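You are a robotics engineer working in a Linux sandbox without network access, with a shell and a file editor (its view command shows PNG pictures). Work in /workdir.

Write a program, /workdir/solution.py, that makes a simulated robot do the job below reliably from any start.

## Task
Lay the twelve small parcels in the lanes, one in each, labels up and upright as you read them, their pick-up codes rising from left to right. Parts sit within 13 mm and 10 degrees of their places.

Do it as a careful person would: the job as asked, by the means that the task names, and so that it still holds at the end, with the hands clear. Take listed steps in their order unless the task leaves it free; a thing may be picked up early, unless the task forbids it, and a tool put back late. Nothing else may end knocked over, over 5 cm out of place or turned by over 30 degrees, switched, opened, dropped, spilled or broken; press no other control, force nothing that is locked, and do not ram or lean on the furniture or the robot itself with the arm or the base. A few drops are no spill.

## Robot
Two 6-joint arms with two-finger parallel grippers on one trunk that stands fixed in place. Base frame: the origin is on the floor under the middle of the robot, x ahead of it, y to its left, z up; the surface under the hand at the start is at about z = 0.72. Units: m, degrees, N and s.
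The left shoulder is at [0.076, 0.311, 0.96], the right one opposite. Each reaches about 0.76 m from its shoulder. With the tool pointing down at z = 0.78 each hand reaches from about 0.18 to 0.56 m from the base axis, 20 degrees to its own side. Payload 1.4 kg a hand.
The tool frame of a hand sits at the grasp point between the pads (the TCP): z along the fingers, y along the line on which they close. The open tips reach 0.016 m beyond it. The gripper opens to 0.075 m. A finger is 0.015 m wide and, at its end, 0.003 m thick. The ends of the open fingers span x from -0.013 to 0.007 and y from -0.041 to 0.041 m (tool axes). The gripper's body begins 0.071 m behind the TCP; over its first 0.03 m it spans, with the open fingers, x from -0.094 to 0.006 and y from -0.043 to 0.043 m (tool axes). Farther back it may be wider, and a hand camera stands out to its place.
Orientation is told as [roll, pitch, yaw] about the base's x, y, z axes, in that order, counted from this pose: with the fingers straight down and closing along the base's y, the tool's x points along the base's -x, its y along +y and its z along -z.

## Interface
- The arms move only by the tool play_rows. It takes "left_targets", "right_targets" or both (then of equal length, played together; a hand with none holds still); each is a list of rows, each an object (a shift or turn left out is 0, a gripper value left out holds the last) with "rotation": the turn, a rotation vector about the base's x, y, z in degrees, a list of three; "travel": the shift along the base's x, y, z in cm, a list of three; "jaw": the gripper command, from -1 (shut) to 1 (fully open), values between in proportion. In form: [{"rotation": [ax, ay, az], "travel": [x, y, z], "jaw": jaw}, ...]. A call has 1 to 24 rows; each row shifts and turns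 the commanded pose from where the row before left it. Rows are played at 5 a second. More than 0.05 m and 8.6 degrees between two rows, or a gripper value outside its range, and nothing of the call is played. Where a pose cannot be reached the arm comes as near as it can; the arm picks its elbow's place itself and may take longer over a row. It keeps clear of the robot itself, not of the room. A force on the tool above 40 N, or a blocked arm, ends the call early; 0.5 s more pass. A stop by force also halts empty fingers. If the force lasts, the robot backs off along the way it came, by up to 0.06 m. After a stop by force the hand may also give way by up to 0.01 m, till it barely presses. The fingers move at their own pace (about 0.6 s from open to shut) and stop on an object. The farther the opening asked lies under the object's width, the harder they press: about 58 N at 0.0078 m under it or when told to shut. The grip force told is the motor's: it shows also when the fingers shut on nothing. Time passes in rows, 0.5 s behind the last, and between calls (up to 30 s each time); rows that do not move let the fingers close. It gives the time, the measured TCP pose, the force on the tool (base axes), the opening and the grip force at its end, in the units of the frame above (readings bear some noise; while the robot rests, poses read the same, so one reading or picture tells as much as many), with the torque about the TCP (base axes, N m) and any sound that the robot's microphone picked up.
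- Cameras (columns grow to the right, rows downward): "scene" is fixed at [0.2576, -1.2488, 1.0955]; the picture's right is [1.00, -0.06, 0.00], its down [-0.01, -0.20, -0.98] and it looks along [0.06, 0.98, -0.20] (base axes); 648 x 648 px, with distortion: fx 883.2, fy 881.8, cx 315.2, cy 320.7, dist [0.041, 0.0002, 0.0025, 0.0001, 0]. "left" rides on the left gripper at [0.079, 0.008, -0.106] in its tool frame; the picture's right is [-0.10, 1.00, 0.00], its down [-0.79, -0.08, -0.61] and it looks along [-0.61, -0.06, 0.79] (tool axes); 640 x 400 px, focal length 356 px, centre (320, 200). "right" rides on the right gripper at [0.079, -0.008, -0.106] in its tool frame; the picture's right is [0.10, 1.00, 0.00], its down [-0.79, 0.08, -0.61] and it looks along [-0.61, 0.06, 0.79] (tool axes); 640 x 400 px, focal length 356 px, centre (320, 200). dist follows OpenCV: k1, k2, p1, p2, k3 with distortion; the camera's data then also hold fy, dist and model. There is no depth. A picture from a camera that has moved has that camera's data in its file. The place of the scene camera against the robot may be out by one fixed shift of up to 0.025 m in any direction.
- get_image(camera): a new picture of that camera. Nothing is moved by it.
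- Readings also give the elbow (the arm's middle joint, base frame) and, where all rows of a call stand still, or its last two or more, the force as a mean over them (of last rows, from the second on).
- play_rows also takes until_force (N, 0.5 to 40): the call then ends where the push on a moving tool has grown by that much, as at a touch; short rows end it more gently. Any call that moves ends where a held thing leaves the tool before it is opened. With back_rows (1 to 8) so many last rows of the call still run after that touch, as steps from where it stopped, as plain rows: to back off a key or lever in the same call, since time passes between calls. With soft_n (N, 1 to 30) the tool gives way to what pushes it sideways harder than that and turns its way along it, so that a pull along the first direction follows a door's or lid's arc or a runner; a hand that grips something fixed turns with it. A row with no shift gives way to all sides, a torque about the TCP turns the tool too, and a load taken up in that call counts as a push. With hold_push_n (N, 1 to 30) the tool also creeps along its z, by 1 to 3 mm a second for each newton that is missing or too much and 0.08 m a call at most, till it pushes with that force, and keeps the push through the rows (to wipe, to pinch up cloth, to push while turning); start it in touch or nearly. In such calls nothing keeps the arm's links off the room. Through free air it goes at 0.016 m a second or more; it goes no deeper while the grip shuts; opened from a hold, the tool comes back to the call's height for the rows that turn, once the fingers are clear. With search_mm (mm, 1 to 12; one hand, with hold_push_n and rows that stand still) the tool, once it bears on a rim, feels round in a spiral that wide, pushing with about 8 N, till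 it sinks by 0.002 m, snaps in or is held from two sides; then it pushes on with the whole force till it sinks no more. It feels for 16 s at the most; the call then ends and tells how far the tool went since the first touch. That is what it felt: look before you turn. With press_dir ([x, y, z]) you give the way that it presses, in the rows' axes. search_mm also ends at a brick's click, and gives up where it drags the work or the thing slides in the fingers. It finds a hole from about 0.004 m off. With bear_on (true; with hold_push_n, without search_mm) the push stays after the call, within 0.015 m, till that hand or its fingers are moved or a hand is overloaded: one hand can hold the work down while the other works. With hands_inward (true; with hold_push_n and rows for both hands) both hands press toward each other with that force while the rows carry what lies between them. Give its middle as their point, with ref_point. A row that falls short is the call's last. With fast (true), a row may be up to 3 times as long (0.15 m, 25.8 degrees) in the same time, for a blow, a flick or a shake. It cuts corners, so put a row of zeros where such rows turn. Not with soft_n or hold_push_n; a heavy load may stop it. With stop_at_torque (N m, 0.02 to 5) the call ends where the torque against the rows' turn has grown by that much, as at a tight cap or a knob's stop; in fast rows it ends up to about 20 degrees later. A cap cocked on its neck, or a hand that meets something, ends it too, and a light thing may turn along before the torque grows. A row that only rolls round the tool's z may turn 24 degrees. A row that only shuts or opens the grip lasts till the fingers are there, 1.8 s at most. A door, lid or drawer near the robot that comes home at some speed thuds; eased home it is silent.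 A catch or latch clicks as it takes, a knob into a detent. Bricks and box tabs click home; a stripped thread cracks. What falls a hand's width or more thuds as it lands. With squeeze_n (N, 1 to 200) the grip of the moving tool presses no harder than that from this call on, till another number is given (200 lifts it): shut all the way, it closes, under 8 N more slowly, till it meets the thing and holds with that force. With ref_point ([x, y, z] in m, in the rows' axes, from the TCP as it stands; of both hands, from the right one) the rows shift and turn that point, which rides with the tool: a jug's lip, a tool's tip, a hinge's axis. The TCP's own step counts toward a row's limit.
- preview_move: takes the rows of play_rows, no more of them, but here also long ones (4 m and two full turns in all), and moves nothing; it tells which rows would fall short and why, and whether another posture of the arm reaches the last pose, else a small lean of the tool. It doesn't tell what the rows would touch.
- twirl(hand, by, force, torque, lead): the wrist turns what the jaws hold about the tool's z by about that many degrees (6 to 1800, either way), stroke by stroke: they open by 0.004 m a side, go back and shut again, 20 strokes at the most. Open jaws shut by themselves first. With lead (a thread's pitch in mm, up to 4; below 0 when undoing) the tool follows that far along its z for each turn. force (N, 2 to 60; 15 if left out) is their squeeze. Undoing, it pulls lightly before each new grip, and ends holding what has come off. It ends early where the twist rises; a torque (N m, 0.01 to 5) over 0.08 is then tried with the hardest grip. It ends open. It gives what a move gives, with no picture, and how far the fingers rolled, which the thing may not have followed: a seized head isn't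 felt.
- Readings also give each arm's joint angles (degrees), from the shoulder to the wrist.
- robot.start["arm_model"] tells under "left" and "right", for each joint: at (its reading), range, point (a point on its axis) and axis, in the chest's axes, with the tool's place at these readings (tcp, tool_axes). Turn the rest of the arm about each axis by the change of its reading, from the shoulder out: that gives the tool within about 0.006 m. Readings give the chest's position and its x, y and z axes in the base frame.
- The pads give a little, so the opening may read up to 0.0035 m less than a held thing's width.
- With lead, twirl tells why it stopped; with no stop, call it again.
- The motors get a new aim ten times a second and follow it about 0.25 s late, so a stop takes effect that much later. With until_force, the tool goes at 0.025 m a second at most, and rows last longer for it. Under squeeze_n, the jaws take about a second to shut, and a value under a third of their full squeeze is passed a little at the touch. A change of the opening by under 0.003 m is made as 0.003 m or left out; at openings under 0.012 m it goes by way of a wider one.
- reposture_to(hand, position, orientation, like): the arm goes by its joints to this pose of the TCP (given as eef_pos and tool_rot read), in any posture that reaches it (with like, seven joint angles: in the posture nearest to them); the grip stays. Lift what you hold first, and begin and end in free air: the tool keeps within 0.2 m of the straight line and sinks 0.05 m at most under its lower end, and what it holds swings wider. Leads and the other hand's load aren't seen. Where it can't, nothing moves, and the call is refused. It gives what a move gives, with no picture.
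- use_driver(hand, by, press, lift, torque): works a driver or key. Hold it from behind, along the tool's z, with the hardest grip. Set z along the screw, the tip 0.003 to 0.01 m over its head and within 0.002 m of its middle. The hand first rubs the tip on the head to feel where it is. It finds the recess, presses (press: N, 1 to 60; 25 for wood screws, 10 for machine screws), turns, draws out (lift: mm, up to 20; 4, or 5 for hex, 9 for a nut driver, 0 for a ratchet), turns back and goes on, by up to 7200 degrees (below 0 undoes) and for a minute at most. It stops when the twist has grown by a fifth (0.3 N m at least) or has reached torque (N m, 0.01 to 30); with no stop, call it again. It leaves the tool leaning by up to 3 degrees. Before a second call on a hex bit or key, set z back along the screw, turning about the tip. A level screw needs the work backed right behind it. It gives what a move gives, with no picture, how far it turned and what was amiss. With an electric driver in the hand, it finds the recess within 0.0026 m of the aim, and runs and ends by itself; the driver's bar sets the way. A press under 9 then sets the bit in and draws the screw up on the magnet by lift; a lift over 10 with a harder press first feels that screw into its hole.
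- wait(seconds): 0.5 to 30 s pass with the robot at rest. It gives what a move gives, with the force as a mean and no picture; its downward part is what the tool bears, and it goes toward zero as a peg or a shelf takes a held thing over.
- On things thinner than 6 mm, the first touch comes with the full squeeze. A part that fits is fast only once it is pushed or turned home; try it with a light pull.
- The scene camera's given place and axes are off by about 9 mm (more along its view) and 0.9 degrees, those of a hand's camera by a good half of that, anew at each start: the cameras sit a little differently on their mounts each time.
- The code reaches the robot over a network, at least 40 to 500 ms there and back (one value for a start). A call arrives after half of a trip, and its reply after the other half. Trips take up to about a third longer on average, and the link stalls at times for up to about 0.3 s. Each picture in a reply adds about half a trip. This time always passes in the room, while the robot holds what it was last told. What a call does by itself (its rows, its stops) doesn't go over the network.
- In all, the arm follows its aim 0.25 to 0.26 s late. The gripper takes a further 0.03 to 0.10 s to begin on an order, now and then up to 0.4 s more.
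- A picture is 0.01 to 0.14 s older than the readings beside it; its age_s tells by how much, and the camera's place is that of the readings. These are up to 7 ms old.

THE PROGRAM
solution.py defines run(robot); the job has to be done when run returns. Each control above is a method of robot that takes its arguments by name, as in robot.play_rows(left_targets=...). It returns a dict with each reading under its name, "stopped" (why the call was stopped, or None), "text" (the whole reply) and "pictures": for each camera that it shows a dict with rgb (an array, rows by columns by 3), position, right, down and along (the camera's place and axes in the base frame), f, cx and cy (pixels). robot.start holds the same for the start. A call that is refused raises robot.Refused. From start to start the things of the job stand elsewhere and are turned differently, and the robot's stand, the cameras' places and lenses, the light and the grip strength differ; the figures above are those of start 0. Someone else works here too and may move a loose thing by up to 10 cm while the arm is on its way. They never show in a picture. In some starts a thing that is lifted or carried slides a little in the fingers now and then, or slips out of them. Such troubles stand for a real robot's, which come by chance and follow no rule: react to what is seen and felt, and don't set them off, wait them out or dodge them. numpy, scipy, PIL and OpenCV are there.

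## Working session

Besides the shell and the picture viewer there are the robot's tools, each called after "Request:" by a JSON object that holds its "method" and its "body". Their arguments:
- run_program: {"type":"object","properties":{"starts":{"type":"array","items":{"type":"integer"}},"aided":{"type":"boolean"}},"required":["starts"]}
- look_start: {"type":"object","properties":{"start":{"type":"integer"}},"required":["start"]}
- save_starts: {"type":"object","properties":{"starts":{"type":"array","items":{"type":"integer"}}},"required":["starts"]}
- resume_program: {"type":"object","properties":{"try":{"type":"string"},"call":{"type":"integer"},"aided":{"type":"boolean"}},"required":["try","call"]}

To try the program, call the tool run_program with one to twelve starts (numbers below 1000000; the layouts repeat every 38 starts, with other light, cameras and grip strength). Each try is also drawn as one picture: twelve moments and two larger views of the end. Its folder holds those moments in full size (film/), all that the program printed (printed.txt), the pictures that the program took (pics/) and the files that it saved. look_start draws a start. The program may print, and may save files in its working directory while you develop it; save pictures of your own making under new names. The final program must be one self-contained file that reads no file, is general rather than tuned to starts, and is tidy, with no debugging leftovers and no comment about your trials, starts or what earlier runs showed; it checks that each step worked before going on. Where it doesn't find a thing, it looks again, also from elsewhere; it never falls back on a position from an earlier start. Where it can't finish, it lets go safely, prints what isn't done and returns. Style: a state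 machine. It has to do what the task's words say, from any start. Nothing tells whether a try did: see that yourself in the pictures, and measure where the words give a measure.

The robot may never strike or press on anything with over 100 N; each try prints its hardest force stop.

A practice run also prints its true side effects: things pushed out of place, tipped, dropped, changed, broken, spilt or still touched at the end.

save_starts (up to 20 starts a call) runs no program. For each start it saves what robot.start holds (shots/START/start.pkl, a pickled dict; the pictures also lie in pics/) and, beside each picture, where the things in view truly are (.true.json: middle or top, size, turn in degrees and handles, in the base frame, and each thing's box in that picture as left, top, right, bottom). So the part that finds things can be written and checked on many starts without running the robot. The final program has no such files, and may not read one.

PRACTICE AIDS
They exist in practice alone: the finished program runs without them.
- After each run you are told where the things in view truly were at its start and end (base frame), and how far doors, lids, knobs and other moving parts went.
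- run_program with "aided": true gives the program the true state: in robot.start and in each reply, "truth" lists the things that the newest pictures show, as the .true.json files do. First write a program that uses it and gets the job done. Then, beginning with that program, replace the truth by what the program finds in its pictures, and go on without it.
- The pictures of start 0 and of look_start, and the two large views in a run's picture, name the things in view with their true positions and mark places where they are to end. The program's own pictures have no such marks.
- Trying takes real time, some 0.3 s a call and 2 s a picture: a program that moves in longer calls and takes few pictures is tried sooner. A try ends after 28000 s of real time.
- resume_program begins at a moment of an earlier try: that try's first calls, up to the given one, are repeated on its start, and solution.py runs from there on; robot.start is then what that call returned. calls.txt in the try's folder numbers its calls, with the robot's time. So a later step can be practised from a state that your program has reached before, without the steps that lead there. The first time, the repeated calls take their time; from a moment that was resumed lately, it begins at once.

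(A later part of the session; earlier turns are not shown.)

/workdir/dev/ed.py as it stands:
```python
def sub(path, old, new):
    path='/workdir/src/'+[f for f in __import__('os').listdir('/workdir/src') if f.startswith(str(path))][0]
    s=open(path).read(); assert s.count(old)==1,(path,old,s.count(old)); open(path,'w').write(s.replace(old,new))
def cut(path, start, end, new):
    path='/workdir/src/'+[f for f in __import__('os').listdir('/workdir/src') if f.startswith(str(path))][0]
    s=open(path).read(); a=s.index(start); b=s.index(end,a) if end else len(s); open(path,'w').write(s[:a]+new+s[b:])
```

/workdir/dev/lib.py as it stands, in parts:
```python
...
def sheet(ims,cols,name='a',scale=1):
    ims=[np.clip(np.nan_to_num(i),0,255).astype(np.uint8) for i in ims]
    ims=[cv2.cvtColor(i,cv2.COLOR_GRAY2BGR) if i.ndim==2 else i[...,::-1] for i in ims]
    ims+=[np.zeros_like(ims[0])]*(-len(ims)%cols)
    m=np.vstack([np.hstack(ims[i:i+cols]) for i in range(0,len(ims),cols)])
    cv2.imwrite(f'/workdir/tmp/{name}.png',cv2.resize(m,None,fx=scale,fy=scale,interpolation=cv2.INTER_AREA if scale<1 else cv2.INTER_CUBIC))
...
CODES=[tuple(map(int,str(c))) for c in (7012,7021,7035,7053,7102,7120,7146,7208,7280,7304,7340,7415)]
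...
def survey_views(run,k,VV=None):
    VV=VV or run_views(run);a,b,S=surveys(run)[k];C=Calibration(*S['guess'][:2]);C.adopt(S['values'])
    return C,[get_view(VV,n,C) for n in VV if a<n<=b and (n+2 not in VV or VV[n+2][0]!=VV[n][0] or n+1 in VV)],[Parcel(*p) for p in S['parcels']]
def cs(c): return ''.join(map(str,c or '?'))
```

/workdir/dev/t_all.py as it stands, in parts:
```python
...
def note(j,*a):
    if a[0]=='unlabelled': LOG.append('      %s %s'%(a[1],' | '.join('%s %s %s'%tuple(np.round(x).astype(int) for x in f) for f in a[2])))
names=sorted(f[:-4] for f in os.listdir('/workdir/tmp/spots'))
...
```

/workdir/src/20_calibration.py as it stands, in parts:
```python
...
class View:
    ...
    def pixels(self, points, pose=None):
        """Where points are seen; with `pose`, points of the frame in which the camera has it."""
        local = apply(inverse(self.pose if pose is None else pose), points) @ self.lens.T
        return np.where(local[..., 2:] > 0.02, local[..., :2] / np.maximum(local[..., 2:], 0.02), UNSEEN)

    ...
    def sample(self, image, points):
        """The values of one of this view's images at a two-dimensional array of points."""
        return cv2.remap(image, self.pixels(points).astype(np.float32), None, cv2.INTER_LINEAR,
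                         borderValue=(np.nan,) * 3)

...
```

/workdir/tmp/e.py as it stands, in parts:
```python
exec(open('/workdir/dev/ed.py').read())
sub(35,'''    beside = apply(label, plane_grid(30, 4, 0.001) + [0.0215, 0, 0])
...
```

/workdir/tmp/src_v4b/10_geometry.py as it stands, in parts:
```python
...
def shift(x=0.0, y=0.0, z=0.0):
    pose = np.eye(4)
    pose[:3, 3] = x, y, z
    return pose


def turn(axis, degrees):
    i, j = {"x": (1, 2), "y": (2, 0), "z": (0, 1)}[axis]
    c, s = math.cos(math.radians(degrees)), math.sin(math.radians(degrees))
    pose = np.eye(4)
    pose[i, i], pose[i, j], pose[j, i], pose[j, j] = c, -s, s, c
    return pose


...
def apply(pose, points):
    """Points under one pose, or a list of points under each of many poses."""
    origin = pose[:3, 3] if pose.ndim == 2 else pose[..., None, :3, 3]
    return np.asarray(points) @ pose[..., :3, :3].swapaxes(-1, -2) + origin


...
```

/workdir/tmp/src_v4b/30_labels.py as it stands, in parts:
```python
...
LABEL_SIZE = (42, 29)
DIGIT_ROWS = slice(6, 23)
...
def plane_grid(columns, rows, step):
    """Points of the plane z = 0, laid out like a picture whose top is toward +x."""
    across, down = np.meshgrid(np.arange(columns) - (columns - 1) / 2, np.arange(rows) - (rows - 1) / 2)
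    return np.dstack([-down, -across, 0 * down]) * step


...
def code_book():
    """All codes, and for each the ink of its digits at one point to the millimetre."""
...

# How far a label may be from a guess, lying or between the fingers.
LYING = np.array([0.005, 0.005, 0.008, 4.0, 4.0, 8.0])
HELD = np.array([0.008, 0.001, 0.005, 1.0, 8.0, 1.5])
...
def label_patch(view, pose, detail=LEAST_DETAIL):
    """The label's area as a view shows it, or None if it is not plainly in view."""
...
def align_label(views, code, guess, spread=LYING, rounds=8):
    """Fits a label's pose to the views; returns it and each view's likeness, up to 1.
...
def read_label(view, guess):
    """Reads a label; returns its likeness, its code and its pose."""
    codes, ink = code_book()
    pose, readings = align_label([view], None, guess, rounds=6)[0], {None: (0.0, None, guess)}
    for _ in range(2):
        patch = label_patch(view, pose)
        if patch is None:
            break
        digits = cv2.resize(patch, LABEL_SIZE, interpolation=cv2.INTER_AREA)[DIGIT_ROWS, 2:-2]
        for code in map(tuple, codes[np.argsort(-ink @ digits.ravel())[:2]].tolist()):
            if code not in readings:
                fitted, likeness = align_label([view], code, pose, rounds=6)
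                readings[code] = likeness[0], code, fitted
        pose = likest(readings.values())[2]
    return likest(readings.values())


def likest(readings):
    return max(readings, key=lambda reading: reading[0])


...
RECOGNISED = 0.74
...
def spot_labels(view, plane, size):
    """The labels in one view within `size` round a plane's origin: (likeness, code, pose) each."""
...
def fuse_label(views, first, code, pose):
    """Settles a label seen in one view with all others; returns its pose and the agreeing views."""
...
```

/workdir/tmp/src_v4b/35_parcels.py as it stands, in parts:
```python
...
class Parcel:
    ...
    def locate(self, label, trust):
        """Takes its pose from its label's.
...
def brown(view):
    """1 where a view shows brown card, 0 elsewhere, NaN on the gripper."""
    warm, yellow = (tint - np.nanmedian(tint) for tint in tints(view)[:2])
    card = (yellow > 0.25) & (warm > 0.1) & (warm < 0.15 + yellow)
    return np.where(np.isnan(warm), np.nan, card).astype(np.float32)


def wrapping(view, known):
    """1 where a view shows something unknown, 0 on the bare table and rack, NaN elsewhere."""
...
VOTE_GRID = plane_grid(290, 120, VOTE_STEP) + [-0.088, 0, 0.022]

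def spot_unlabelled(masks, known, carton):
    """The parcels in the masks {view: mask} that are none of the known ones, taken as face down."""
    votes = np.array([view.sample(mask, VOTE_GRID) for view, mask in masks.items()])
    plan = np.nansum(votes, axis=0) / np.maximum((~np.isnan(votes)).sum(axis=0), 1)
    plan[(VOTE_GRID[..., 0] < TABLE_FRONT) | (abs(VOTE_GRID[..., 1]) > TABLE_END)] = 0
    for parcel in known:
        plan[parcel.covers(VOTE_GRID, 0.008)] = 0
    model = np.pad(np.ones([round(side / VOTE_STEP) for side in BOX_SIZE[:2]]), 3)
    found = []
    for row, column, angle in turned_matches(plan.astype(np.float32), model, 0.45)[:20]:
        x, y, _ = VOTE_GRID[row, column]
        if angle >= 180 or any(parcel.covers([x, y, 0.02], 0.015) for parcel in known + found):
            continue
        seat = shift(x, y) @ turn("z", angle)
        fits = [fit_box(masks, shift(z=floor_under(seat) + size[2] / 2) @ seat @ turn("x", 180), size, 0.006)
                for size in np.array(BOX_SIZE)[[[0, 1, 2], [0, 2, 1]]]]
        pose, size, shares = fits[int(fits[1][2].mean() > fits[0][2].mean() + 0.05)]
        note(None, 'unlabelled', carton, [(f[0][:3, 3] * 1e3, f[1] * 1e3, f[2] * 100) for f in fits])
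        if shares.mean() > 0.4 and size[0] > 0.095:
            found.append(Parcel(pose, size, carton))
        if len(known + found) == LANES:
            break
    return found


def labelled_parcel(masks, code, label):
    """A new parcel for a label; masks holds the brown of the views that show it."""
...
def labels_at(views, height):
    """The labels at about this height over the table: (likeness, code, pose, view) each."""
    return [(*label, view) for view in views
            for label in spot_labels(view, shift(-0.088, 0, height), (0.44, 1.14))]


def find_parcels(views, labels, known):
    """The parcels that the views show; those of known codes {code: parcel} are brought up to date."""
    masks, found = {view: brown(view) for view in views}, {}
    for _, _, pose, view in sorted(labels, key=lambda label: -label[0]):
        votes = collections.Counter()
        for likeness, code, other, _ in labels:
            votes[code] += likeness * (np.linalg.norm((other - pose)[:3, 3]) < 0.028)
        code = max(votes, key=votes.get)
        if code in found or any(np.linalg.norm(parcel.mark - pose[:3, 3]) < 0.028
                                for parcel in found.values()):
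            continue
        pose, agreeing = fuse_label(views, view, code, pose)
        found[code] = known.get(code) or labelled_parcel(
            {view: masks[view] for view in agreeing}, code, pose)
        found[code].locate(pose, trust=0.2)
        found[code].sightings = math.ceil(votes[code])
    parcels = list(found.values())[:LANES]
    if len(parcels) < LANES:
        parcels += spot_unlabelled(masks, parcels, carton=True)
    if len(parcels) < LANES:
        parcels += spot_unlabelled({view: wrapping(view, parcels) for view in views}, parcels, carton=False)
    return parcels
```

View /workdir/tmp/a.png

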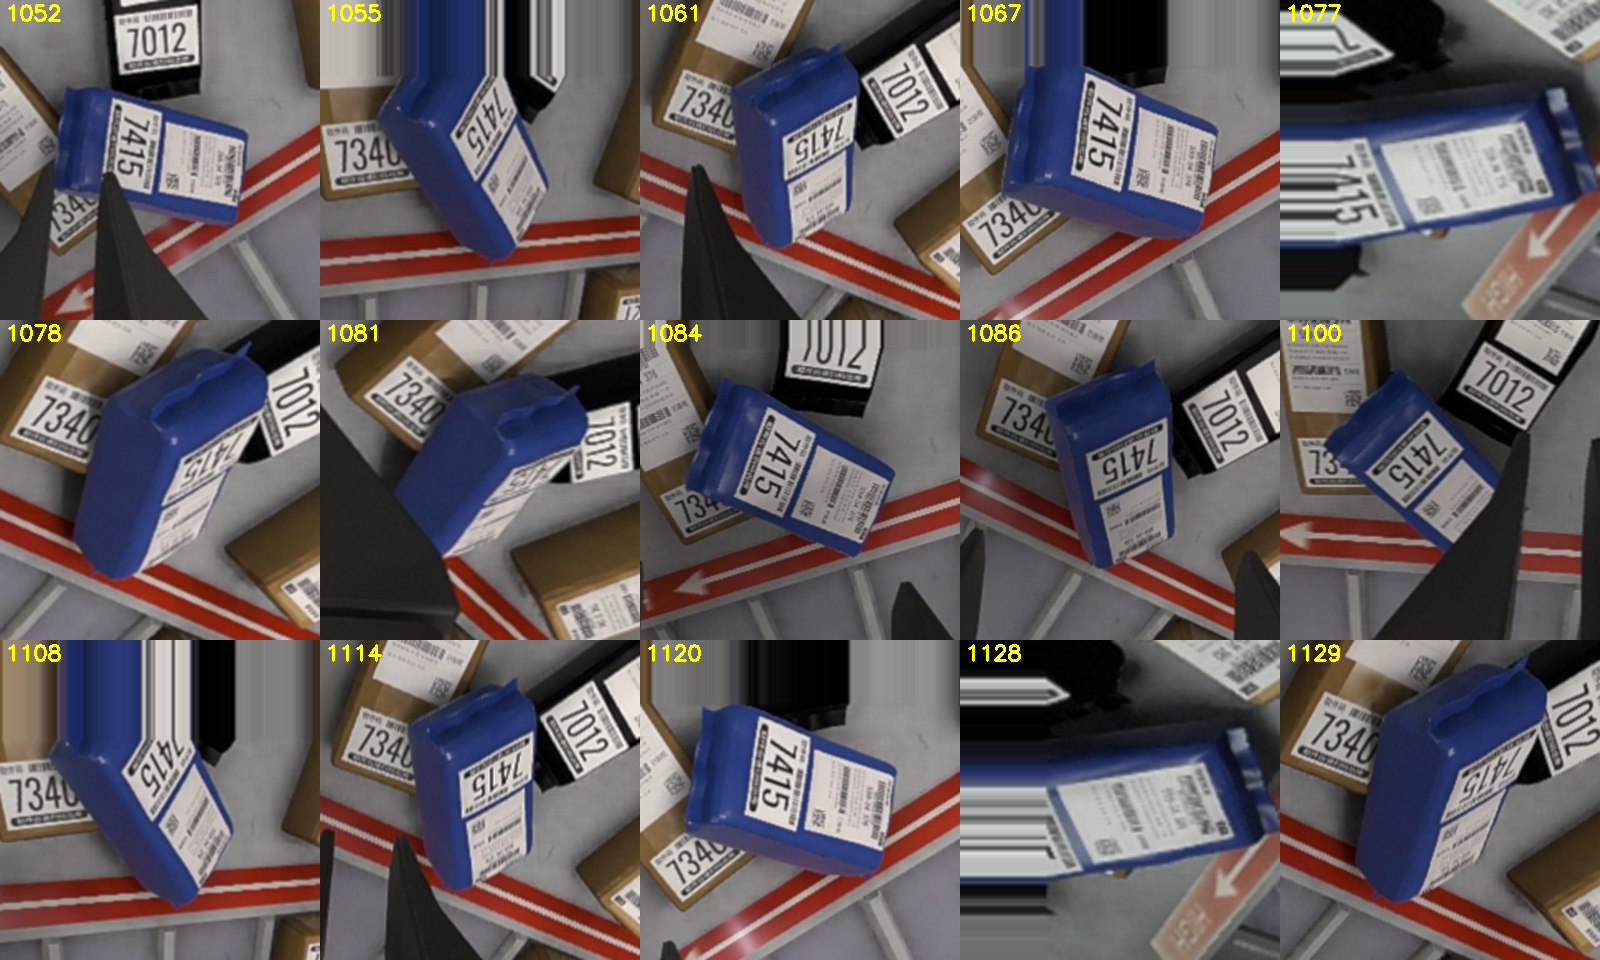

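```bash
cd /workdir; cat > dev/t_tilt.py <<'E'
exec(open('/workdir/dev/lib.py').read())
cv2.setNumThreads(1)
CASES=[('016_start7',8,(-150,-255,55)),('016_start10',4,(-140,48,40)),('016_start10',1,(13,-11,55)),('016_start4',1,(-156,151,50))]
WIDE=np.array([0.012,0.012,0.025,20,20,10])
def read2(view, guess, spread):
    codes, ink = code_book()
    pose, readings = align_label([view], None, guess, spread, rounds=6)[0], {None: (0.0, None, guess)}
    for _ in range(3):
        patch = label_patch(view, pose)
        if patch is None: break
        digits = cv2.resize(patch, LABEL_SIZE, interpolation=cv2.INTER_AREA)[DIGIT_ROWS, 2:-2]
        for code in map(tuple, codes[np.argsort(-ink @ digits.ravel())[:2]].tolist()):
            if code not in readings:
                fitted, likeness = align_label([view], code, pose, spread, rounds=8)
                readings[code] = likeness[0], code, fitted
        pose = likest(readings.values())[2]
    return likest(readings.values())
read1=read_label
def facing(v,pt):
    z=v.eye-pt;z/=np.linalg.norm(z);x=np.cross([0,1,0],z);x/=np.linalg.norm(x);P=shift(*pt);P[:3,:3]=np.c_[x,np.cross(z,x),z];return P
tl=lambda p: math.degrees(math.acos(min(1,abs(p[2,2]))))
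for run,k,pt in CASES:
    C,V,P=survey_views(run,k);pt=np.array(pt)/1e3;print(run,k)
    for i,v in enumerate(V[:30]+V[84:]):
        px=v.pixels(pt)
        if not(20<px[0]<620 and 10<px[1]<300): continue
        out=[]
        for name,rd,plane in (('old',read1,shift(*pt[:2],.041)),('wide',lambda v,g:read2(v,g,WIDE),shift(*pt[:2],.041)),('wideH',lambda v,g:read2(v,g,WIDE),shift(*pt[:2],.072)),('face',lambda v,g:read2(v,g,WIDE),facing(v,pt))):
            read_label=rd
            L=[l for l in spot_labels(v,plane,(.14,.14)) if np.linalg.norm(l[2][:2,3]-pt[:2])<.045]
            out.append('%-5s %-34s'%(name,' '.join('%s %.2f z%3.0f n%s'%(cs(c),l,p[2,3]*1e3,np.round(np.degrees(np.arcsin(p[:2,2]))).astype(int)) for l,c,p in L)))
        if any('z' in o for o in out): print('  %2d'%i,*out)
E
time python dev/t_tilt.py
```

```text
016_start7 8
016_start10 4
   1 old                                      wide                                     wideH                                    face  7053 0.93 z 48 n[ -9 -33]         
   7 old   7175 0.75 z 44 n[-11   0]          wide  7175 0.75 z 43 n[-12   0]          wideH                                    face  7053 0.92 z 48 n[-25 -31]         
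  28 old                                      wide                                     wideH                                    face  7053 0.90 z 46 n[ -6 -34]         
016_start10 1
   1 old   7146 0.94 z 46 n[  1 -21]          wide  7146 0.94 z 46 n[  1 -22]          wideH                                    face                                    
   3 old   7146 0.93 z 46 n[  1 -20]          wide  7146 0.94 z 46 n[  1 -22]          wideH 7146 0.94 z 46 n[  1 -22]          face  7146 0.90 z 43 n[-51 -17]         
   5 old   7146 0.93 z 46 n[  1 -20]          wide  7146 0.93 z 47 n[  1 -22]          wideH                                    face  2146 0.84 z 46 n[  3 -18]         
  11 old                                      wide                                     wideH                                    face  7145 0.89 z 43 n[-49 -40]         
016_start4 1
  10 old                                      wide                                     wideH                                    face  7208 0.92 z 58 n[-28  45]         
  12 old                                      wide                                     wideH                                    face  7208 0.93 z 59 n[-8 59]           
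  20 old                                      wide                                     wideH 7208 0.94 z 60 n[ 1 17]            face  7208 0.94 z 61 n[-32   6]         
  28 old                                      wide                                     wideH 7208 0.94 z 61 n[ 1 17]            face  7208 0.89 z 62 n[-52 -14]         
real	0m14.832s
user	0m27.080s
sys	0m0.288s
```

```bash
cd /workdir; python - <<'E'
s=open('dev/t_tilt.py').read()
s=s.replace("(-150,-255,55)","None").replace("pt=np.array(pt)/1e3;","pt=np.array(pt)/1e3 if pt else [p.mark for p in P if p.code and p.code[1]==4][0];print(pt);")
s=s.replace("""(('old',read1,shift(*pt[:2],.041)),('wide',lambda v,g:read2(v,g,WIDE),shift(*pt[:2],.041)),('wideH',lambda v,g:read2(v,g,WIDE),shift(*pt[:2],.072)),('face',lambda v,g:read2(v,g,WIDE),facing(v,pt)))""",
"""(('oldH',read1,shift(*pt[:2],.072)),('fold',read1,facing(v,np.r_[pt[:2],.055])),('fwide',lambda v,g:read2(v,g,WIDE),facing(v,np.r_[pt[:2],.055])),('f75',lambda v,g:read2(v,g,WIDE),facing(v,np.r_[pt[:2],.075])),('f35',lambda v,g:read2(v,g,WIDE),facing(v,np.r_[pt[:2],.035])))""")
s=s.replace("(.14,.14)","(.16,.16)").replace("%-34s","%-28s").replace("V[:30]+V[84:]","V[:56]")
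open('dev/t_tilt.py','w').write(s)
E
time python dev/t_tilt.py
```

```text
[-0.16 -0.24  0.06]
016_start7 8
  36 oldH                               fold  7416 0.79 z 50 n[-17  19]    fwide 7415 0.92 z 64 n[-2 30]      f75   7415 0.89 z 66 n[-40 -12]    f35   7445 0.81 z 43 n[-10  22]   
  48 oldH                               fold                               fwide                              f75                                f35   7415 0.75 z 60 n[-16 -49]   
[-0.14  0.05  0.04]
016_start10 4
   1 oldH                               fold  7053 0.93 z 48 n[ -9 -34]    fwide 7053 0.93 z 48 n[ -9 -34]    f75                                f35   7053 0.93 z 48 n[ -9 -33]   
   7 oldH                               fold  7053 0.92 z 47 n[-23 -32]    fwide 7053 0.92 z 48 n[-25 -31]    f75   7053 0.92 z 48 n[-25 -31]    f35   7053 0.92 z 48 n[-25 -31]   
  28 oldH                               fold                               fwide 7055 0.86 z 46 n[ -6 -34]    f75                                f35                               
[ 0.01 -0.01  0.06]
016_start10 1
   1 oldH                               fold                               fwide                              f75                                f35   7146 0.94 z 46 n[  1 -22]   
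   3 oldH  7145 0.91 z 46 n[  0 -20]    fold  7148 0.83 z 33 n[-10 -24]    fwide 7146 0.90 z 43 n[-51 -17]    f75   7146 0.90 z 43 n[-51 -17]    f35   2146 0.84 z 47 n[  4 -19]   
   5 oldH                               fold  7145 0.75 z 37 n[ -6 -20]    fwide 2146 0.84 z 46 n[  3 -18]    f75                                f35   7146 0.93 z 47 n[  1 -22]   
  11 oldH                               fold                               fwide 7145 0.89 z 43 n[-49 -40]    f75                                f35   7145 0.91 z 46 n[  1 -21]   
[-0.16  0.15  0.05]
016_start4 1
  10 oldH                               fold  7203 0.90 z 55 n[-27  44]    fwide 7208 0.92 z 58 n[-29  45]    f75   7208 0.92 z 58 n[-29  45]    f35   7208 0.94 z 60 n[ 1 18]     
  12 oldH                               fold  7288 0.85 z 51 n[-2 29]      fwide 7208 0.93 z 60 n[-8 59]      f75   7208 0.93 z 60 n[-8 59]      f35   7208 0.95 z 60 n[ 1 18]     
  20 oldH  7208 0.94 z 61 n[ 2 15]      fold  7208 0.94 z 60 n[-30   6]    fwide 7208 0.94 z 61 n[-32   6]    f75   7208 0.94 z 61 n[-32   6]    f35   7208 0.94 z 61 n[-32   6]   
  28 oldH  7208 0.93 z 61 n[ 1 16]      fold  7208 0.89 z 61 n[-51 -14]    fwide 7208 0.89 z 62 n[-52 -14]    f75   7208 0.89 z 63 n[-52 -13]    f35                               
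real	0m25.711s
user	0m48.940s
sys	0m0.200s
```

```bash
cd /workdir; cat > dev/t_tilt.py <<'E'
exec(open('/workdir/dev/lib.py').read())
cv2.setNumThreads(1)
CASES=[('016_start7',8,(-160,-240,55)),('016_start10',4,(-144,51,40)),('016_start10',1,(13,-11,55)),('016_start4',1,(-156,151,50))]
WIDE=np.array([0.012,0.012,0.025,12,12,10])
align1=align_label
def align2(views,code,guess,spread=WIDE,rounds=8): return align1(views,code,guess,spread,rounds)
def facing(v,pt):
    z=v.eye-pt;z/=np.linalg.norm(z);x=np.cross([0,1,0],z);x/=np.linalg.norm(x);P=shift(*pt);P[:3,:3]=np.c_[x,np.cross(z,x),z];return P
def rel(v,pt,zs,tilts): return [facing(v,np.r_[pt[:2],z])@turn('z',a)@turn('y',t) for z in zs for t,a in tilts]
T5=[(0,0)]+[(33,a) for a in (0,45,90,135)]
def tab(pt,zs,t,n): return [shift(*pt[:2],z)@turn('z',a)@turn('y',t) for z in zs for a in np.arange(0,360,360/n)]
T=collections.Counter()
for run,k,pt in CASES:
    C,V,P=survey_views(run,k);pt=np.array(pt)/1e3;print(run,k)
    for i,v in enumerate(V[:56]):
        px=v.pixels(pt)
        if not(20<px[0]<620 and 10<px[1]<300): continue
        out=[]
        for name,al,planes in (('r5',align1,rel(v,pt,[.052],T5)),('r5w',align2,rel(v,pt,[.052],T5)),('r5w2',align2,rel(v,pt,[.042,.065],T5)),('t8w',align2,tab(pt,[.052],28,8)),('t6w2',align2,tab(pt,[.042,.065],28,6))):
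            align_label=al;t=time.time()
            L=[l for plane in planes for l in spot_labels(v,plane,(.16,.16)) if np.linalg.norm(l[2][:2,3]-pt[:2])<.045];T[name]+=time.time()-t
            L=[likest(L)] if L else []
            out.append('%-4s %-28s'%(name,' '.join('%s %.2f z%3.0f n%s'%(cs(c),l,p[2,3]*1e3,np.round(np.degrees(np.arcsin(p[:2,2]))).astype(int)) for l,c,p in L)))
        print('  %2d'%i,*out)
print(T)
E
time OMP_NUM_THREADS=1 OPENBLAS_NUM_THREADS=1 python dev/t_tilt.py
```

```text
016_start7 8
   7 r5                                r5w                               r5w2                              t8w                               t6w2                             
   9 r5                                r5w                               r5w2                              t8w                               t6w2                             
  11 r5                                r5w                               r5w2                              t8w                               t6w2                             
  15 r5                                r5w                               r5w2                              t8w                               t6w2                             
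  17 r5                                r5w                               r5w2                              t8w                               t6w2                             
  19 r5                                r5w                               r5w2 7415 0.92 z 64 n[-3 30]      t8w  7415 0.92 z 64 n[-3 30]      t6w2 7415 0.92 z 64 n[-3 30]     
  25 r5                                r5w                               r5w2                              t8w                               t6w2                             
  26 r5                                r5w                               r5w2                              t8w                               t6w2                             
  27 r5                                r5w                               r5w2                              t8w                               t6w2                             
  28 r5   7415 0.91 z 63 n[-3 30]      r5w  7415 0.91 z 64 n[-3 30]      r5w2 7415 0.91 z 64 n[-3 30]      t8w  7415 0.91 z 64 n[-3 30]      t6w2 7415 0.91 z 64 n[-3 30]     
  36 r5   7415 0.92 z 63 n[-3 29]      r5w  7415 0.92 z 64 n[-2 30]      r5w2 7415 0.92 z 64 n[-2 30]      t8w  7415 0.92 z 64 n[-2 30]      t6w2 7415 0.92 z 64 n[-2 30]     
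  38 r5                                r5w                               r5w2                              t8w                               t6w2                             
  40 r5                                r5w                               r5w2                              t8w                               t6w2                             
  44 r5                                r5w                               r5w2                              t8w  7415 0.91 z 63 n[-2 30]      t6w2 7415 0.91 z 63 n[-2 30]     
  46 r5                                r5w                               r5w2                              t8w                               t6w2                             
  48 r5   7415 0.92 z 63 n[-3 29]      r5w  7415 0.92 z 64 n[-3 30]      r5w2 7415 0.92 z 64 n[-3 30]      t8w  7415 0.92 z 64 n[-3 30]      t6w2 7415 0.92 z 64 n[-3 30]     
  54 r5                                r5w                               r5w2                              t8w                               t6w2                             
016_start10 4
   1 r5   7053 0.92 z 47 n[ -8 -36]    r5w  7053 0.93 z 48 n[ -9 -33]    r5w2 7053 0.93 z 48 n[ -9 -33]    t8w  7053 0.93 z 48 n[ -9 -33]    t6w2 7053 0.93 z 48 n[ -9 -33]   
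   3 r5                                r5w                               r5w2                              t8w                               t6w2                             
   7 r5   7053 0.92 z 50 n[ -1 -32]    r5w  7053 0.93 z 48 n[ -4 -34]    r5w2 7053 0.93 z 48 n[ -4 -34]    t8w  7053 0.93 z 48 n[ -4 -34]    t6w2 7053 0.93 z 48 n[ -4 -34]   
  10 r5                                r5w                               r5w2                              t8w                               t6w2                             
  11 r5                                r5w                               r5w2                              t8w                               t6w2                             
  12 r5                                r5w                               r5w2                              t8w                               t6w2                             
  16 r5                                r5w                               r5w2                              t8w                               t6w2                             
  20 r5                                r5w                               r5w2                              t8w                               t6w2                             
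  26 r5                                r5w                               r5w2                              t8w                               t6w2                             
  28 r5                                r5w                               r5w2 2053 0.83 z 48 n[ -5 -36]    t8w  7053 0.90 z 46 n[ -6 -34]    t6w2 7053 0.90 z 46 n[ -6 -34]   
016_start10 1
   1 r5   7146 0.94 z 46 n[  1 -22]    r5w  7146 0.94 z 46 n[  1 -22]    r5w2 7146 0.94 z 46 n[  1 -22]    t8w  7146 0.94 z 46 n[  1 -22]    t6w2 7146 0.94 z 46 n[  1 -22]   
   3 r5   7146 0.94 z 46 n[  1 -22]    r5w  7146 0.94 z 46 n[  1 -22]    r5w2 7146 0.94 z 46 n[  1 -22]    t8w  7146 0.94 z 46 n[  1 -22]    t6w2 7146 0.94 z 46 n[  1 -22]   
   5 r5   7146 0.93 z 47 n[  1 -22]    r5w  7146 0.93 z 47 n[  1 -22]    r5w2 7146 0.93 z 47 n[  1 -22]    t8w  7146 0.93 z 47 n[  1 -22]    t6w2 7146 0.93 z 47 n[  1 -22]   
  11 r5   7146 0.92 z 45 n[  1 -22]    r5w  7146 0.92 z 45 n[  1 -22]    r5w2 7146 0.92 z 45 n[  1 -22]    t8w  7146 0.92 z 45 n[  1 -22]    t6w2 7146 0.92 z 45 n[  1 -22]   
  16 r5                                r5w                               r5w2                              t8w                               t6w2                             
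  22 r5                                r5w                               r5w2                              t8w                               t6w2                             
  24 r5                                r5w                               r5w2                              t8w                               t6w2                             
  26 r5                                r5w                               r5w2                              t8w                               t6w2                             
016_start4 1
   1 r5                                r5w                               r5w2                              t8w                               t6w2                             
   3 r5                                r5w                               r5w2                              t8w                               t6w2                             
  10 r5   7208 0.94 z 61 n[ 2 18]      r5w  7208 0.94 z 60 n[ 1 18]      r5w2 7208 0.94 z 60 n[ 1 18]      t8w  7208 0.94 z 60 n[ 1 18]      t6w2 7208 0.94 z 60 n[ 1 18]     
  12 r5   7206 0.93 z 60 n[ 3 18]      r5w  7208 0.95 z 60 n[ 1 18]      r5w2 7208 0.95 z 60 n[ 1 18]      t8w  7208 0.95 z 60 n[ 1 18]      t6w2 7208 0.95 z 60 n[ 1 18]     
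  16 r5                                r5w                               r5w2                              t8w                               t6w2                             
  18 r5                                r5w                               r5w2                              t8w                               t6w2                             
  20 r5   7208 0.94 z 61 n[ 3 16]      r5w  7208 0.94 z 60 n[ 1 17]      r5w2 7208 0.94 z 60 n[ 1 17]      t8w  7208 0.94 z 60 n[ 1 17]      t6w2 7208 0.94 z 60 n[ 1 17]     
  28 r5   7208 0.94 z 61 n[ 1 17]      r5w  7208 0.94 z 61 n[ 1 17]      r5w2 7208 0.94 z 61 n[ 1 17]      t8w  7208 0.94 z 61 n[ 1 17]      t6w2 7208 0.94 z 61 n[ 1 17]     
Counter({'r5w2': 44.53102779388428, 't6w2': 38.07869839668274, 't8w': 26.343358278274536, 'r5': 22.875609159469604, 'r5w': 21.891223907470703})
real	2m35.256s
user	2m34.984s
sys	0m0.244s
```

```bash
cd /workdir; python - <<'E'
exec(open('/workdir/dev/ed.py').read())
sub(30,'''# How far a label may be from a guess, lying or between the fingers.
LYING''','''# How far a label may be from a guess: when first found, when lying, between the fingers.
UNKNOWN = np.array([0.012, 0.012, 0.025, 12.0, 12.0, 10.0])
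LYING''')
sub(30,'''    pose, readings = align_label([view], None, guess, rounds=6)[0], {None: (0.0, None, guess)}''','''    pose, readings = align_label([view], None, guess, UNKNOWN, 6)[0], {None: (0.0, None, guess)}''')
sub(30,'''align_label([view], code, pose, rounds=6)''','''align_label([view], code, pose, UNKNOWN, 6)''')
cut(35,'def find_parcels','    parcels = list(found.values())','''def labels_about(views, point):
    """The same for the tilted labels near a point, as of a parcel that leans on another."""
    planes = [shift(*point[:2], 0.052) @ turn("z", way) @ turn("y", 28) for way in range(0, 360, 45)]
    return [(*label, view) for view in views for plane in planes
            for label in spot_labels(view, plane, (0.16, 0.16))]


def agreed_labels(views, labels):
    """Merges the sightings of each label: {code: (pose, views that show it, views that read it)}."""
    agreed = {}
    while labels:
        _, _, pose, first = likest(labels)
        near = [np.linalg.norm((other - pose)[:3, 3]) < 0.028 for _, _, other, _ in labels]
        votes = collections.defaultdict(dict)
        for likeness, code, _, view in itertools.compress(labels, near):
            votes[code][view] = max(likeness - RECOGNISED, votes[code].get(view, 0))
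        labels = list(itertools.compress(labels, np.logical_not(near)))
        code = max(votes, key=lambda code: sum(votes[code].values()))
        if code not in agreed:
            agreed[code] = *fuse_label(views, first, code, pose), votes[code]
    return agreed


def find_parcels(views, labels, known):
    """The parcels that the views show; those of known codes {code: parcel} are brought up to date."""
    masks, found = {view: brown(view) for view in views}, {}
    for code, (pose, showing, reading) in agreed_labels(views, labels).items():
        found[code] = known.get(code) or labelled_parcel({view: masks[view] for view in showing}, code, pose)
        found[code].locate(pose, trust=0.2)
        found[code].sightings = min(len(showing), len(reading))
''')
E
cat > dev/t_new.py <<'E'
exec(open('/workdir/dev/lib.py').read())
import os
cv2.setNumThreads(1)
LOG=[]
def note(j,*a):
    if a[0]=='unlabelled': LOG.append('      %s %s'%(a[1],' | '.join('%s %s %s'%tuple(np.round(x).astype(int) for x in f) for f in a[2])))
tl=lambda p: math.degrees(math.acos(min(1,abs(p.pose[2,2]))))
for name in sys.argv[1:]:
    run,k=name.rsplit('_',1);k=int(k);C,V,P0=survey_views(run,k);V=V[:34];t=time.time();f=f'/workdir/tmp/spots2/{name}.pkl'
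    if os.path.exists(f): L=[(l,c,p,V[i]) for l,c,p,i in pickle.load(open(f,'rb'))]
    else:
        L=labels_at(V,.041);P=find_parcels(V,L,{})
        if len(P)<12 or (k and any(p.code not in CODES for p in P)): L+=labels_at(V,.072);P=find_parcels(V,L,{})
        for p in P:
            if p.sightings<2: L+=labels_about(V,p.mark)
        pickle.dump([(l,c,p,V.index(v)) for l,c,p,v in L],open(f,'wb'))
    LOG.clear();P=find_parcels(V,L,{})
    print(name,len(V),'old',len(P0),'new',len(P),'t%.0f'%(time.time()-t),'misreads %d/%d'%(sum(l[1] not in CODES for l in L),len(L)),'missing',[cs(c) for c in CODES if c not in [p.code for p in P]],'odd',[(cs(p.code),p.sightings,(p.pose[:3,3]*1e3).round().astype(int).tolist(),round(tl(p))) for p in P if p.code not in CODES or p.sightings<2 or tl(p)>1],flush=True)
    print('\n'.join(LOG),flush=True) if LOG and os.environ.get('V') else None
E
mkdir -p tmp/spots2; export OMP_NUM_THREADS=1 OPENBLAS_NUM_THREADS=1
python dev/t_new.py 016_start10_{0,4,5,7} 016_start7_{1,2,5,6,10} > tmp/o1.txt 2>&1 &
python dev/t_new.py 016_start1_{6,7,15} 016_start4_{1,6,7} 016_start0_6 016_start3_4 015_start8_0 > tmp/o2.txt 2>&1; wait; cat tmp/o1.txt tmp/o2.txt
```

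```text
016_start10_0 30 old 12 new 12 t27 misreads 0/42 missing ['7102', '7208'] odd [('?', 0, [-219, 176, 15], 0), ('?', 0, [-198, -100, 21], 0)]
016_start10_4 29 old 12 new 12 t31 misreads 5/56 missing [] odd [('7053', 3, [-142, 56, 28], 35)]
016_start10_5 29 old 12 new 12 t38 misreads 6/69 missing [] odd [('7053', 4, [-141, 55, 28], 35)]
016_start10_7 28 old 12 new 12 t32 misreads 3/52 missing [] odd [('7102', 4, [-96, 207, 25], 17), ('7053', 2, [-142, 55, 29], 35)]
016_start7_1 34 old 11 new 11 t52 misreads 0/47 missing ['7021', '7102'] odd [('7415', 5, [-50, -159, 63], 1), ('?', 0, [-2, -109, 27], 0)]
016_start7_2 30 old 12 new 12 t52 misreads 4/47 missing ['7021', '7102', '7415'] odd [('7410', 1, [-47, -231, 51], 25), ('?', 0, [-166, 2, 15], 0), ('?', 0, [3, -180, 29], 0)]
016_start7_5 29 old 12 new 11 t44 misreads 6/51 missing ['7340'] odd [('7021', 1, [-2, -105, 29], 0), ('7415', 1, [-158, -237, 39], 31)]
016_start7_6 34 old 11 new 11 t41 misreads 6/64 missing ['7340'] odd [('7415', 2, [-158, -238, 40], 31)]
016_start7_10 34 old 11 new 10 t55 misreads 8/74 missing ['7035', '7146', '7340'] odd [('7415', 4, [-141, -233, 38], 28), ('?', 0, [-127, 81, 17], 0)]
016_start1_6 29 old 12 new 12 t34 misreads 2/52 missing ['7415'] odd [('?', 0, [-40, 204, 35], 0)]
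016_start1_7 34 old 11 new 12 t53 misreads 2/63 missing ['7102', '7415'] odd [('7745', 1, [-1, -30, 19], 5), ('?', 0, [-24, 16, 31], 0)]
016_start1_15 29 old 12 new 12 t41 misreads 2/62 missing ['7102'] odd [('?', 0, [-22, 17, 31], 0)]
016_start4_1 29 old 12 new 12 t43 misreads 7/76 missing ['7102'] odd [('7208', 4, [-156, 150, 33], 17), ('?', 0, [-218, 198, 15], 0)]
016_start4_6 34 old 11 new 11 t42 misreads 1/48 missing ['7208', '7340'] odd [('?', 0, [-165, -121, 22], 0)]
016_start4_7 34 old 11 new 11 t40 misreads 1/57 missing ['7340'] odd []
016_start0_6 34 old 11 new 11 t34 misreads 2/53 missing ['7208'] odd [('7102', 5, [-30, -96, 59], 2)]
016_start3_4 34 old 11 new 11 t41 misreads 1/52 missing ['7146'] odd [('7120', 4, [-20, -50, 57], 5)]
015_start8_0 30 old 12 new 12 t32 misreads 2/49 missing ['7102', '7208'] odd [('?', 0, [-218, 201, 15], 0), ('?', 0, [-200, -114, 21], 0)]
```

```bash
cd /workdir; cat > dev/t_plan.py <<'E'
exec(open('/workdir/dev/lib.py').read())
# best-view mosaic of the table for surveys, with the newly found parcels drawn
ims=[]
for name in sys.argv[1:]:
    run,k=name.rsplit('_',1);C,V,P0=survey_views(run,int(k));V=V[:34]
    L=[(l,c,p,V[i]) for l,c,p,i in pickle.load(open(f'/workdir/tmp/spots2/{name}.pkl','rb'))];P=find_parcels(V,L,{})
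    G=plane_grid(1400,540,0.0008)+[-0.088,0,0.035];best=np.zeros(G.shape[:2]);im=np.zeros((*G.shape[:2],3),np.float32)
    for v in V:
        c=v.sample(v.colour,G);d=v.eye-G;w=d[...,2]**3/np.linalg.norm(d,axis=2)**4*~np.isnan(c[...,0]);m=w>best;im[m]=c[m];best[m]=w[m]
    im=im.astype(np.uint8)
    for p in P:
        c=apply(p.pose,np.array([[1,1,0],[1,-1,0],[-1,-1,0],[-1,1,0]])*p.size/2);px=np.c_[700-c[:,1]/.0008,270-(c[:,0]+.088)/.0008].astype(np.int32);cv2.polylines(im,[px],True,(0,255,0) if p.code else (255,255,0),1)
    cv2.putText(im,name,(5,20),0,.7,(255,255,0),2);ims.append(im)
sheet(ims,1)
E
python dev/t_plan.py 016_start1_6 016_start4_7 016_start7_10
```

```text
(no output)
```

View /workdir/tmp/a.png

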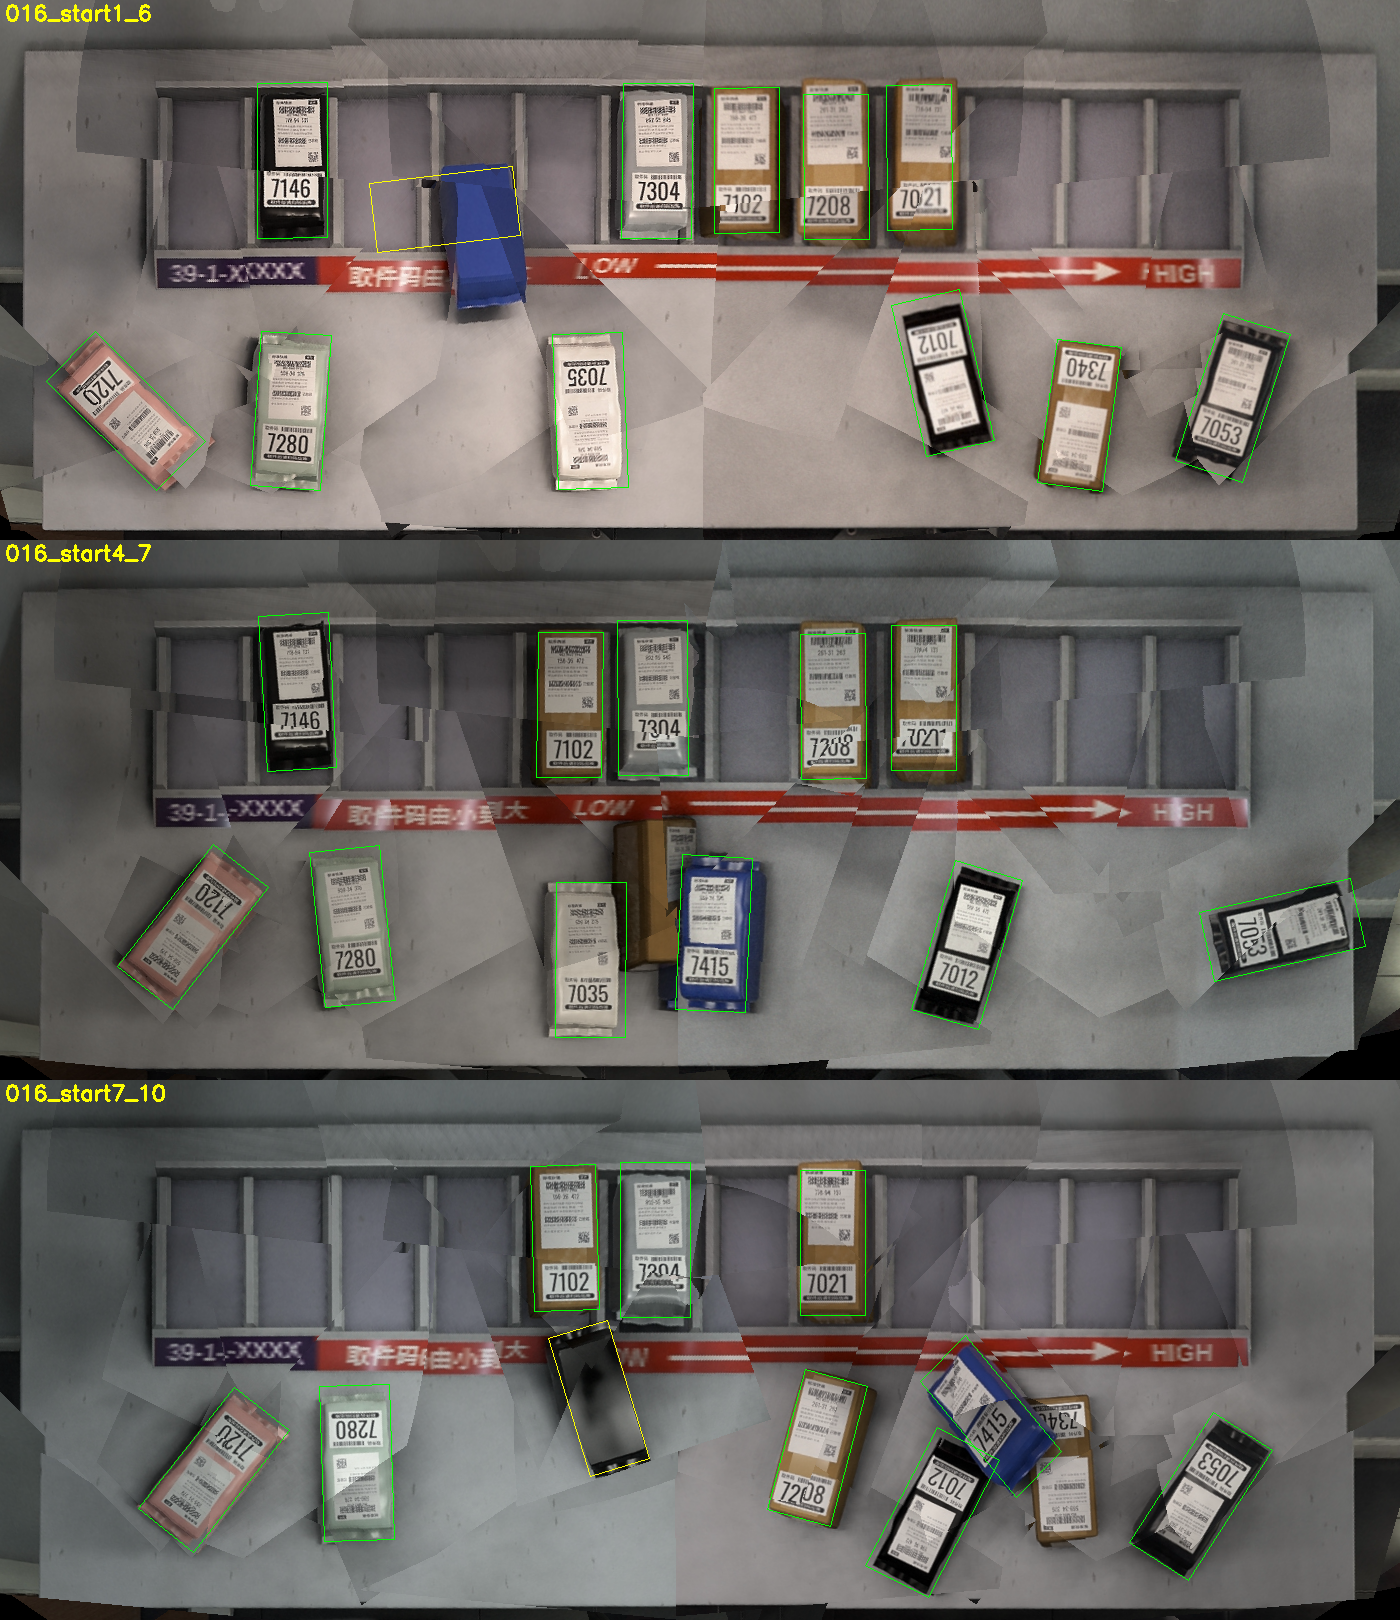

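```bash
cd /workdir; export OMP_NUM_THREADS=1 OPENBLAS_NUM_THREADS=1; V=1 python dev/t_new.py 016_start1_6 016_start4_7 016_start7_10 016_start1_7; cat > dev/t_votes.py <<'E'
exec(open('/workdir/dev/lib.py').read())
ims=[]
for name in sys.argv[1:]:
    run,k=name.rsplit('_',1);C,V,P0=survey_views(run,int(k));V=V[:34]
    L=[(l,c,p,V[i]) for l,c,p,i in pickle.load(open(f'/workdir/tmp/spots2/{name}.pkl','rb'))];P=[p for p in find_parcels(V,L,{}) if p.code]
    for f in (brown,lambda v:wrapping(v,P)):
        votes=np.array([v.sample(f(v),VOTE_GRID) for v in V]);n=(~np.isnan(votes)).sum(0);plan=np.nansum(votes,0)/np.maximum(n,1)
        im=np.dstack([plan*255]*3);im[n==0]=(0,0,120);ims.append(im)
sheet(ims,2,scale=2.6)
E
python dev/t_votes.py 016_start1_6 016_start4_7 016_start7_10 016_start1_7
```

```text
016_start1_6 29 old 12 new 12 t2 misreads 2/52 missing ['7415'] odd [('?', 0, [-40, 204, 35], 0)]
      False [-40 204  35] [115  55  30] [54 47] | [-40 175  44] [115  38  49] [22  6]
016_start4_7 34 old 11 new 11 t4 misreads 1/57 missing ['7340'] odd []
      True [-120   -4   25] [114  50  51] [16 42] | [-113   21   25] [115  36  50] [21  2]
      False [-127   12   18] [115  52  36] [ 0 19] | [-128   34   26] [116  36  52] [11  0]
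016_start7_10 34 old 11 new 10 t4 misreads 8/74 missing ['7035', '7146', '7340'] odd [('7415', 4, [-141, -233, 38], 28), ('?', 0, [-127, 81, 17], 0)]
      False [-127   81   17] [115  50  34] [85 63] | [-127   81   18] [115  49  36] [84 62]
      False [-226 -270   17] [115  51  34] [25 28] | [-220 -294   26] [116  40  51] [36  0]
016_start1_7 34 old 11 new 12 t2 misreads 2/63 missing ['7102', '7415'] odd [('7745', 1, [-1, -30, 19], 5), ('?', 0, [-24, 16, 31], 0)]
      True [-24  16  31] [111  47  39] [66 65] | [-22  18  33] [113  41  42] [72 56]
```

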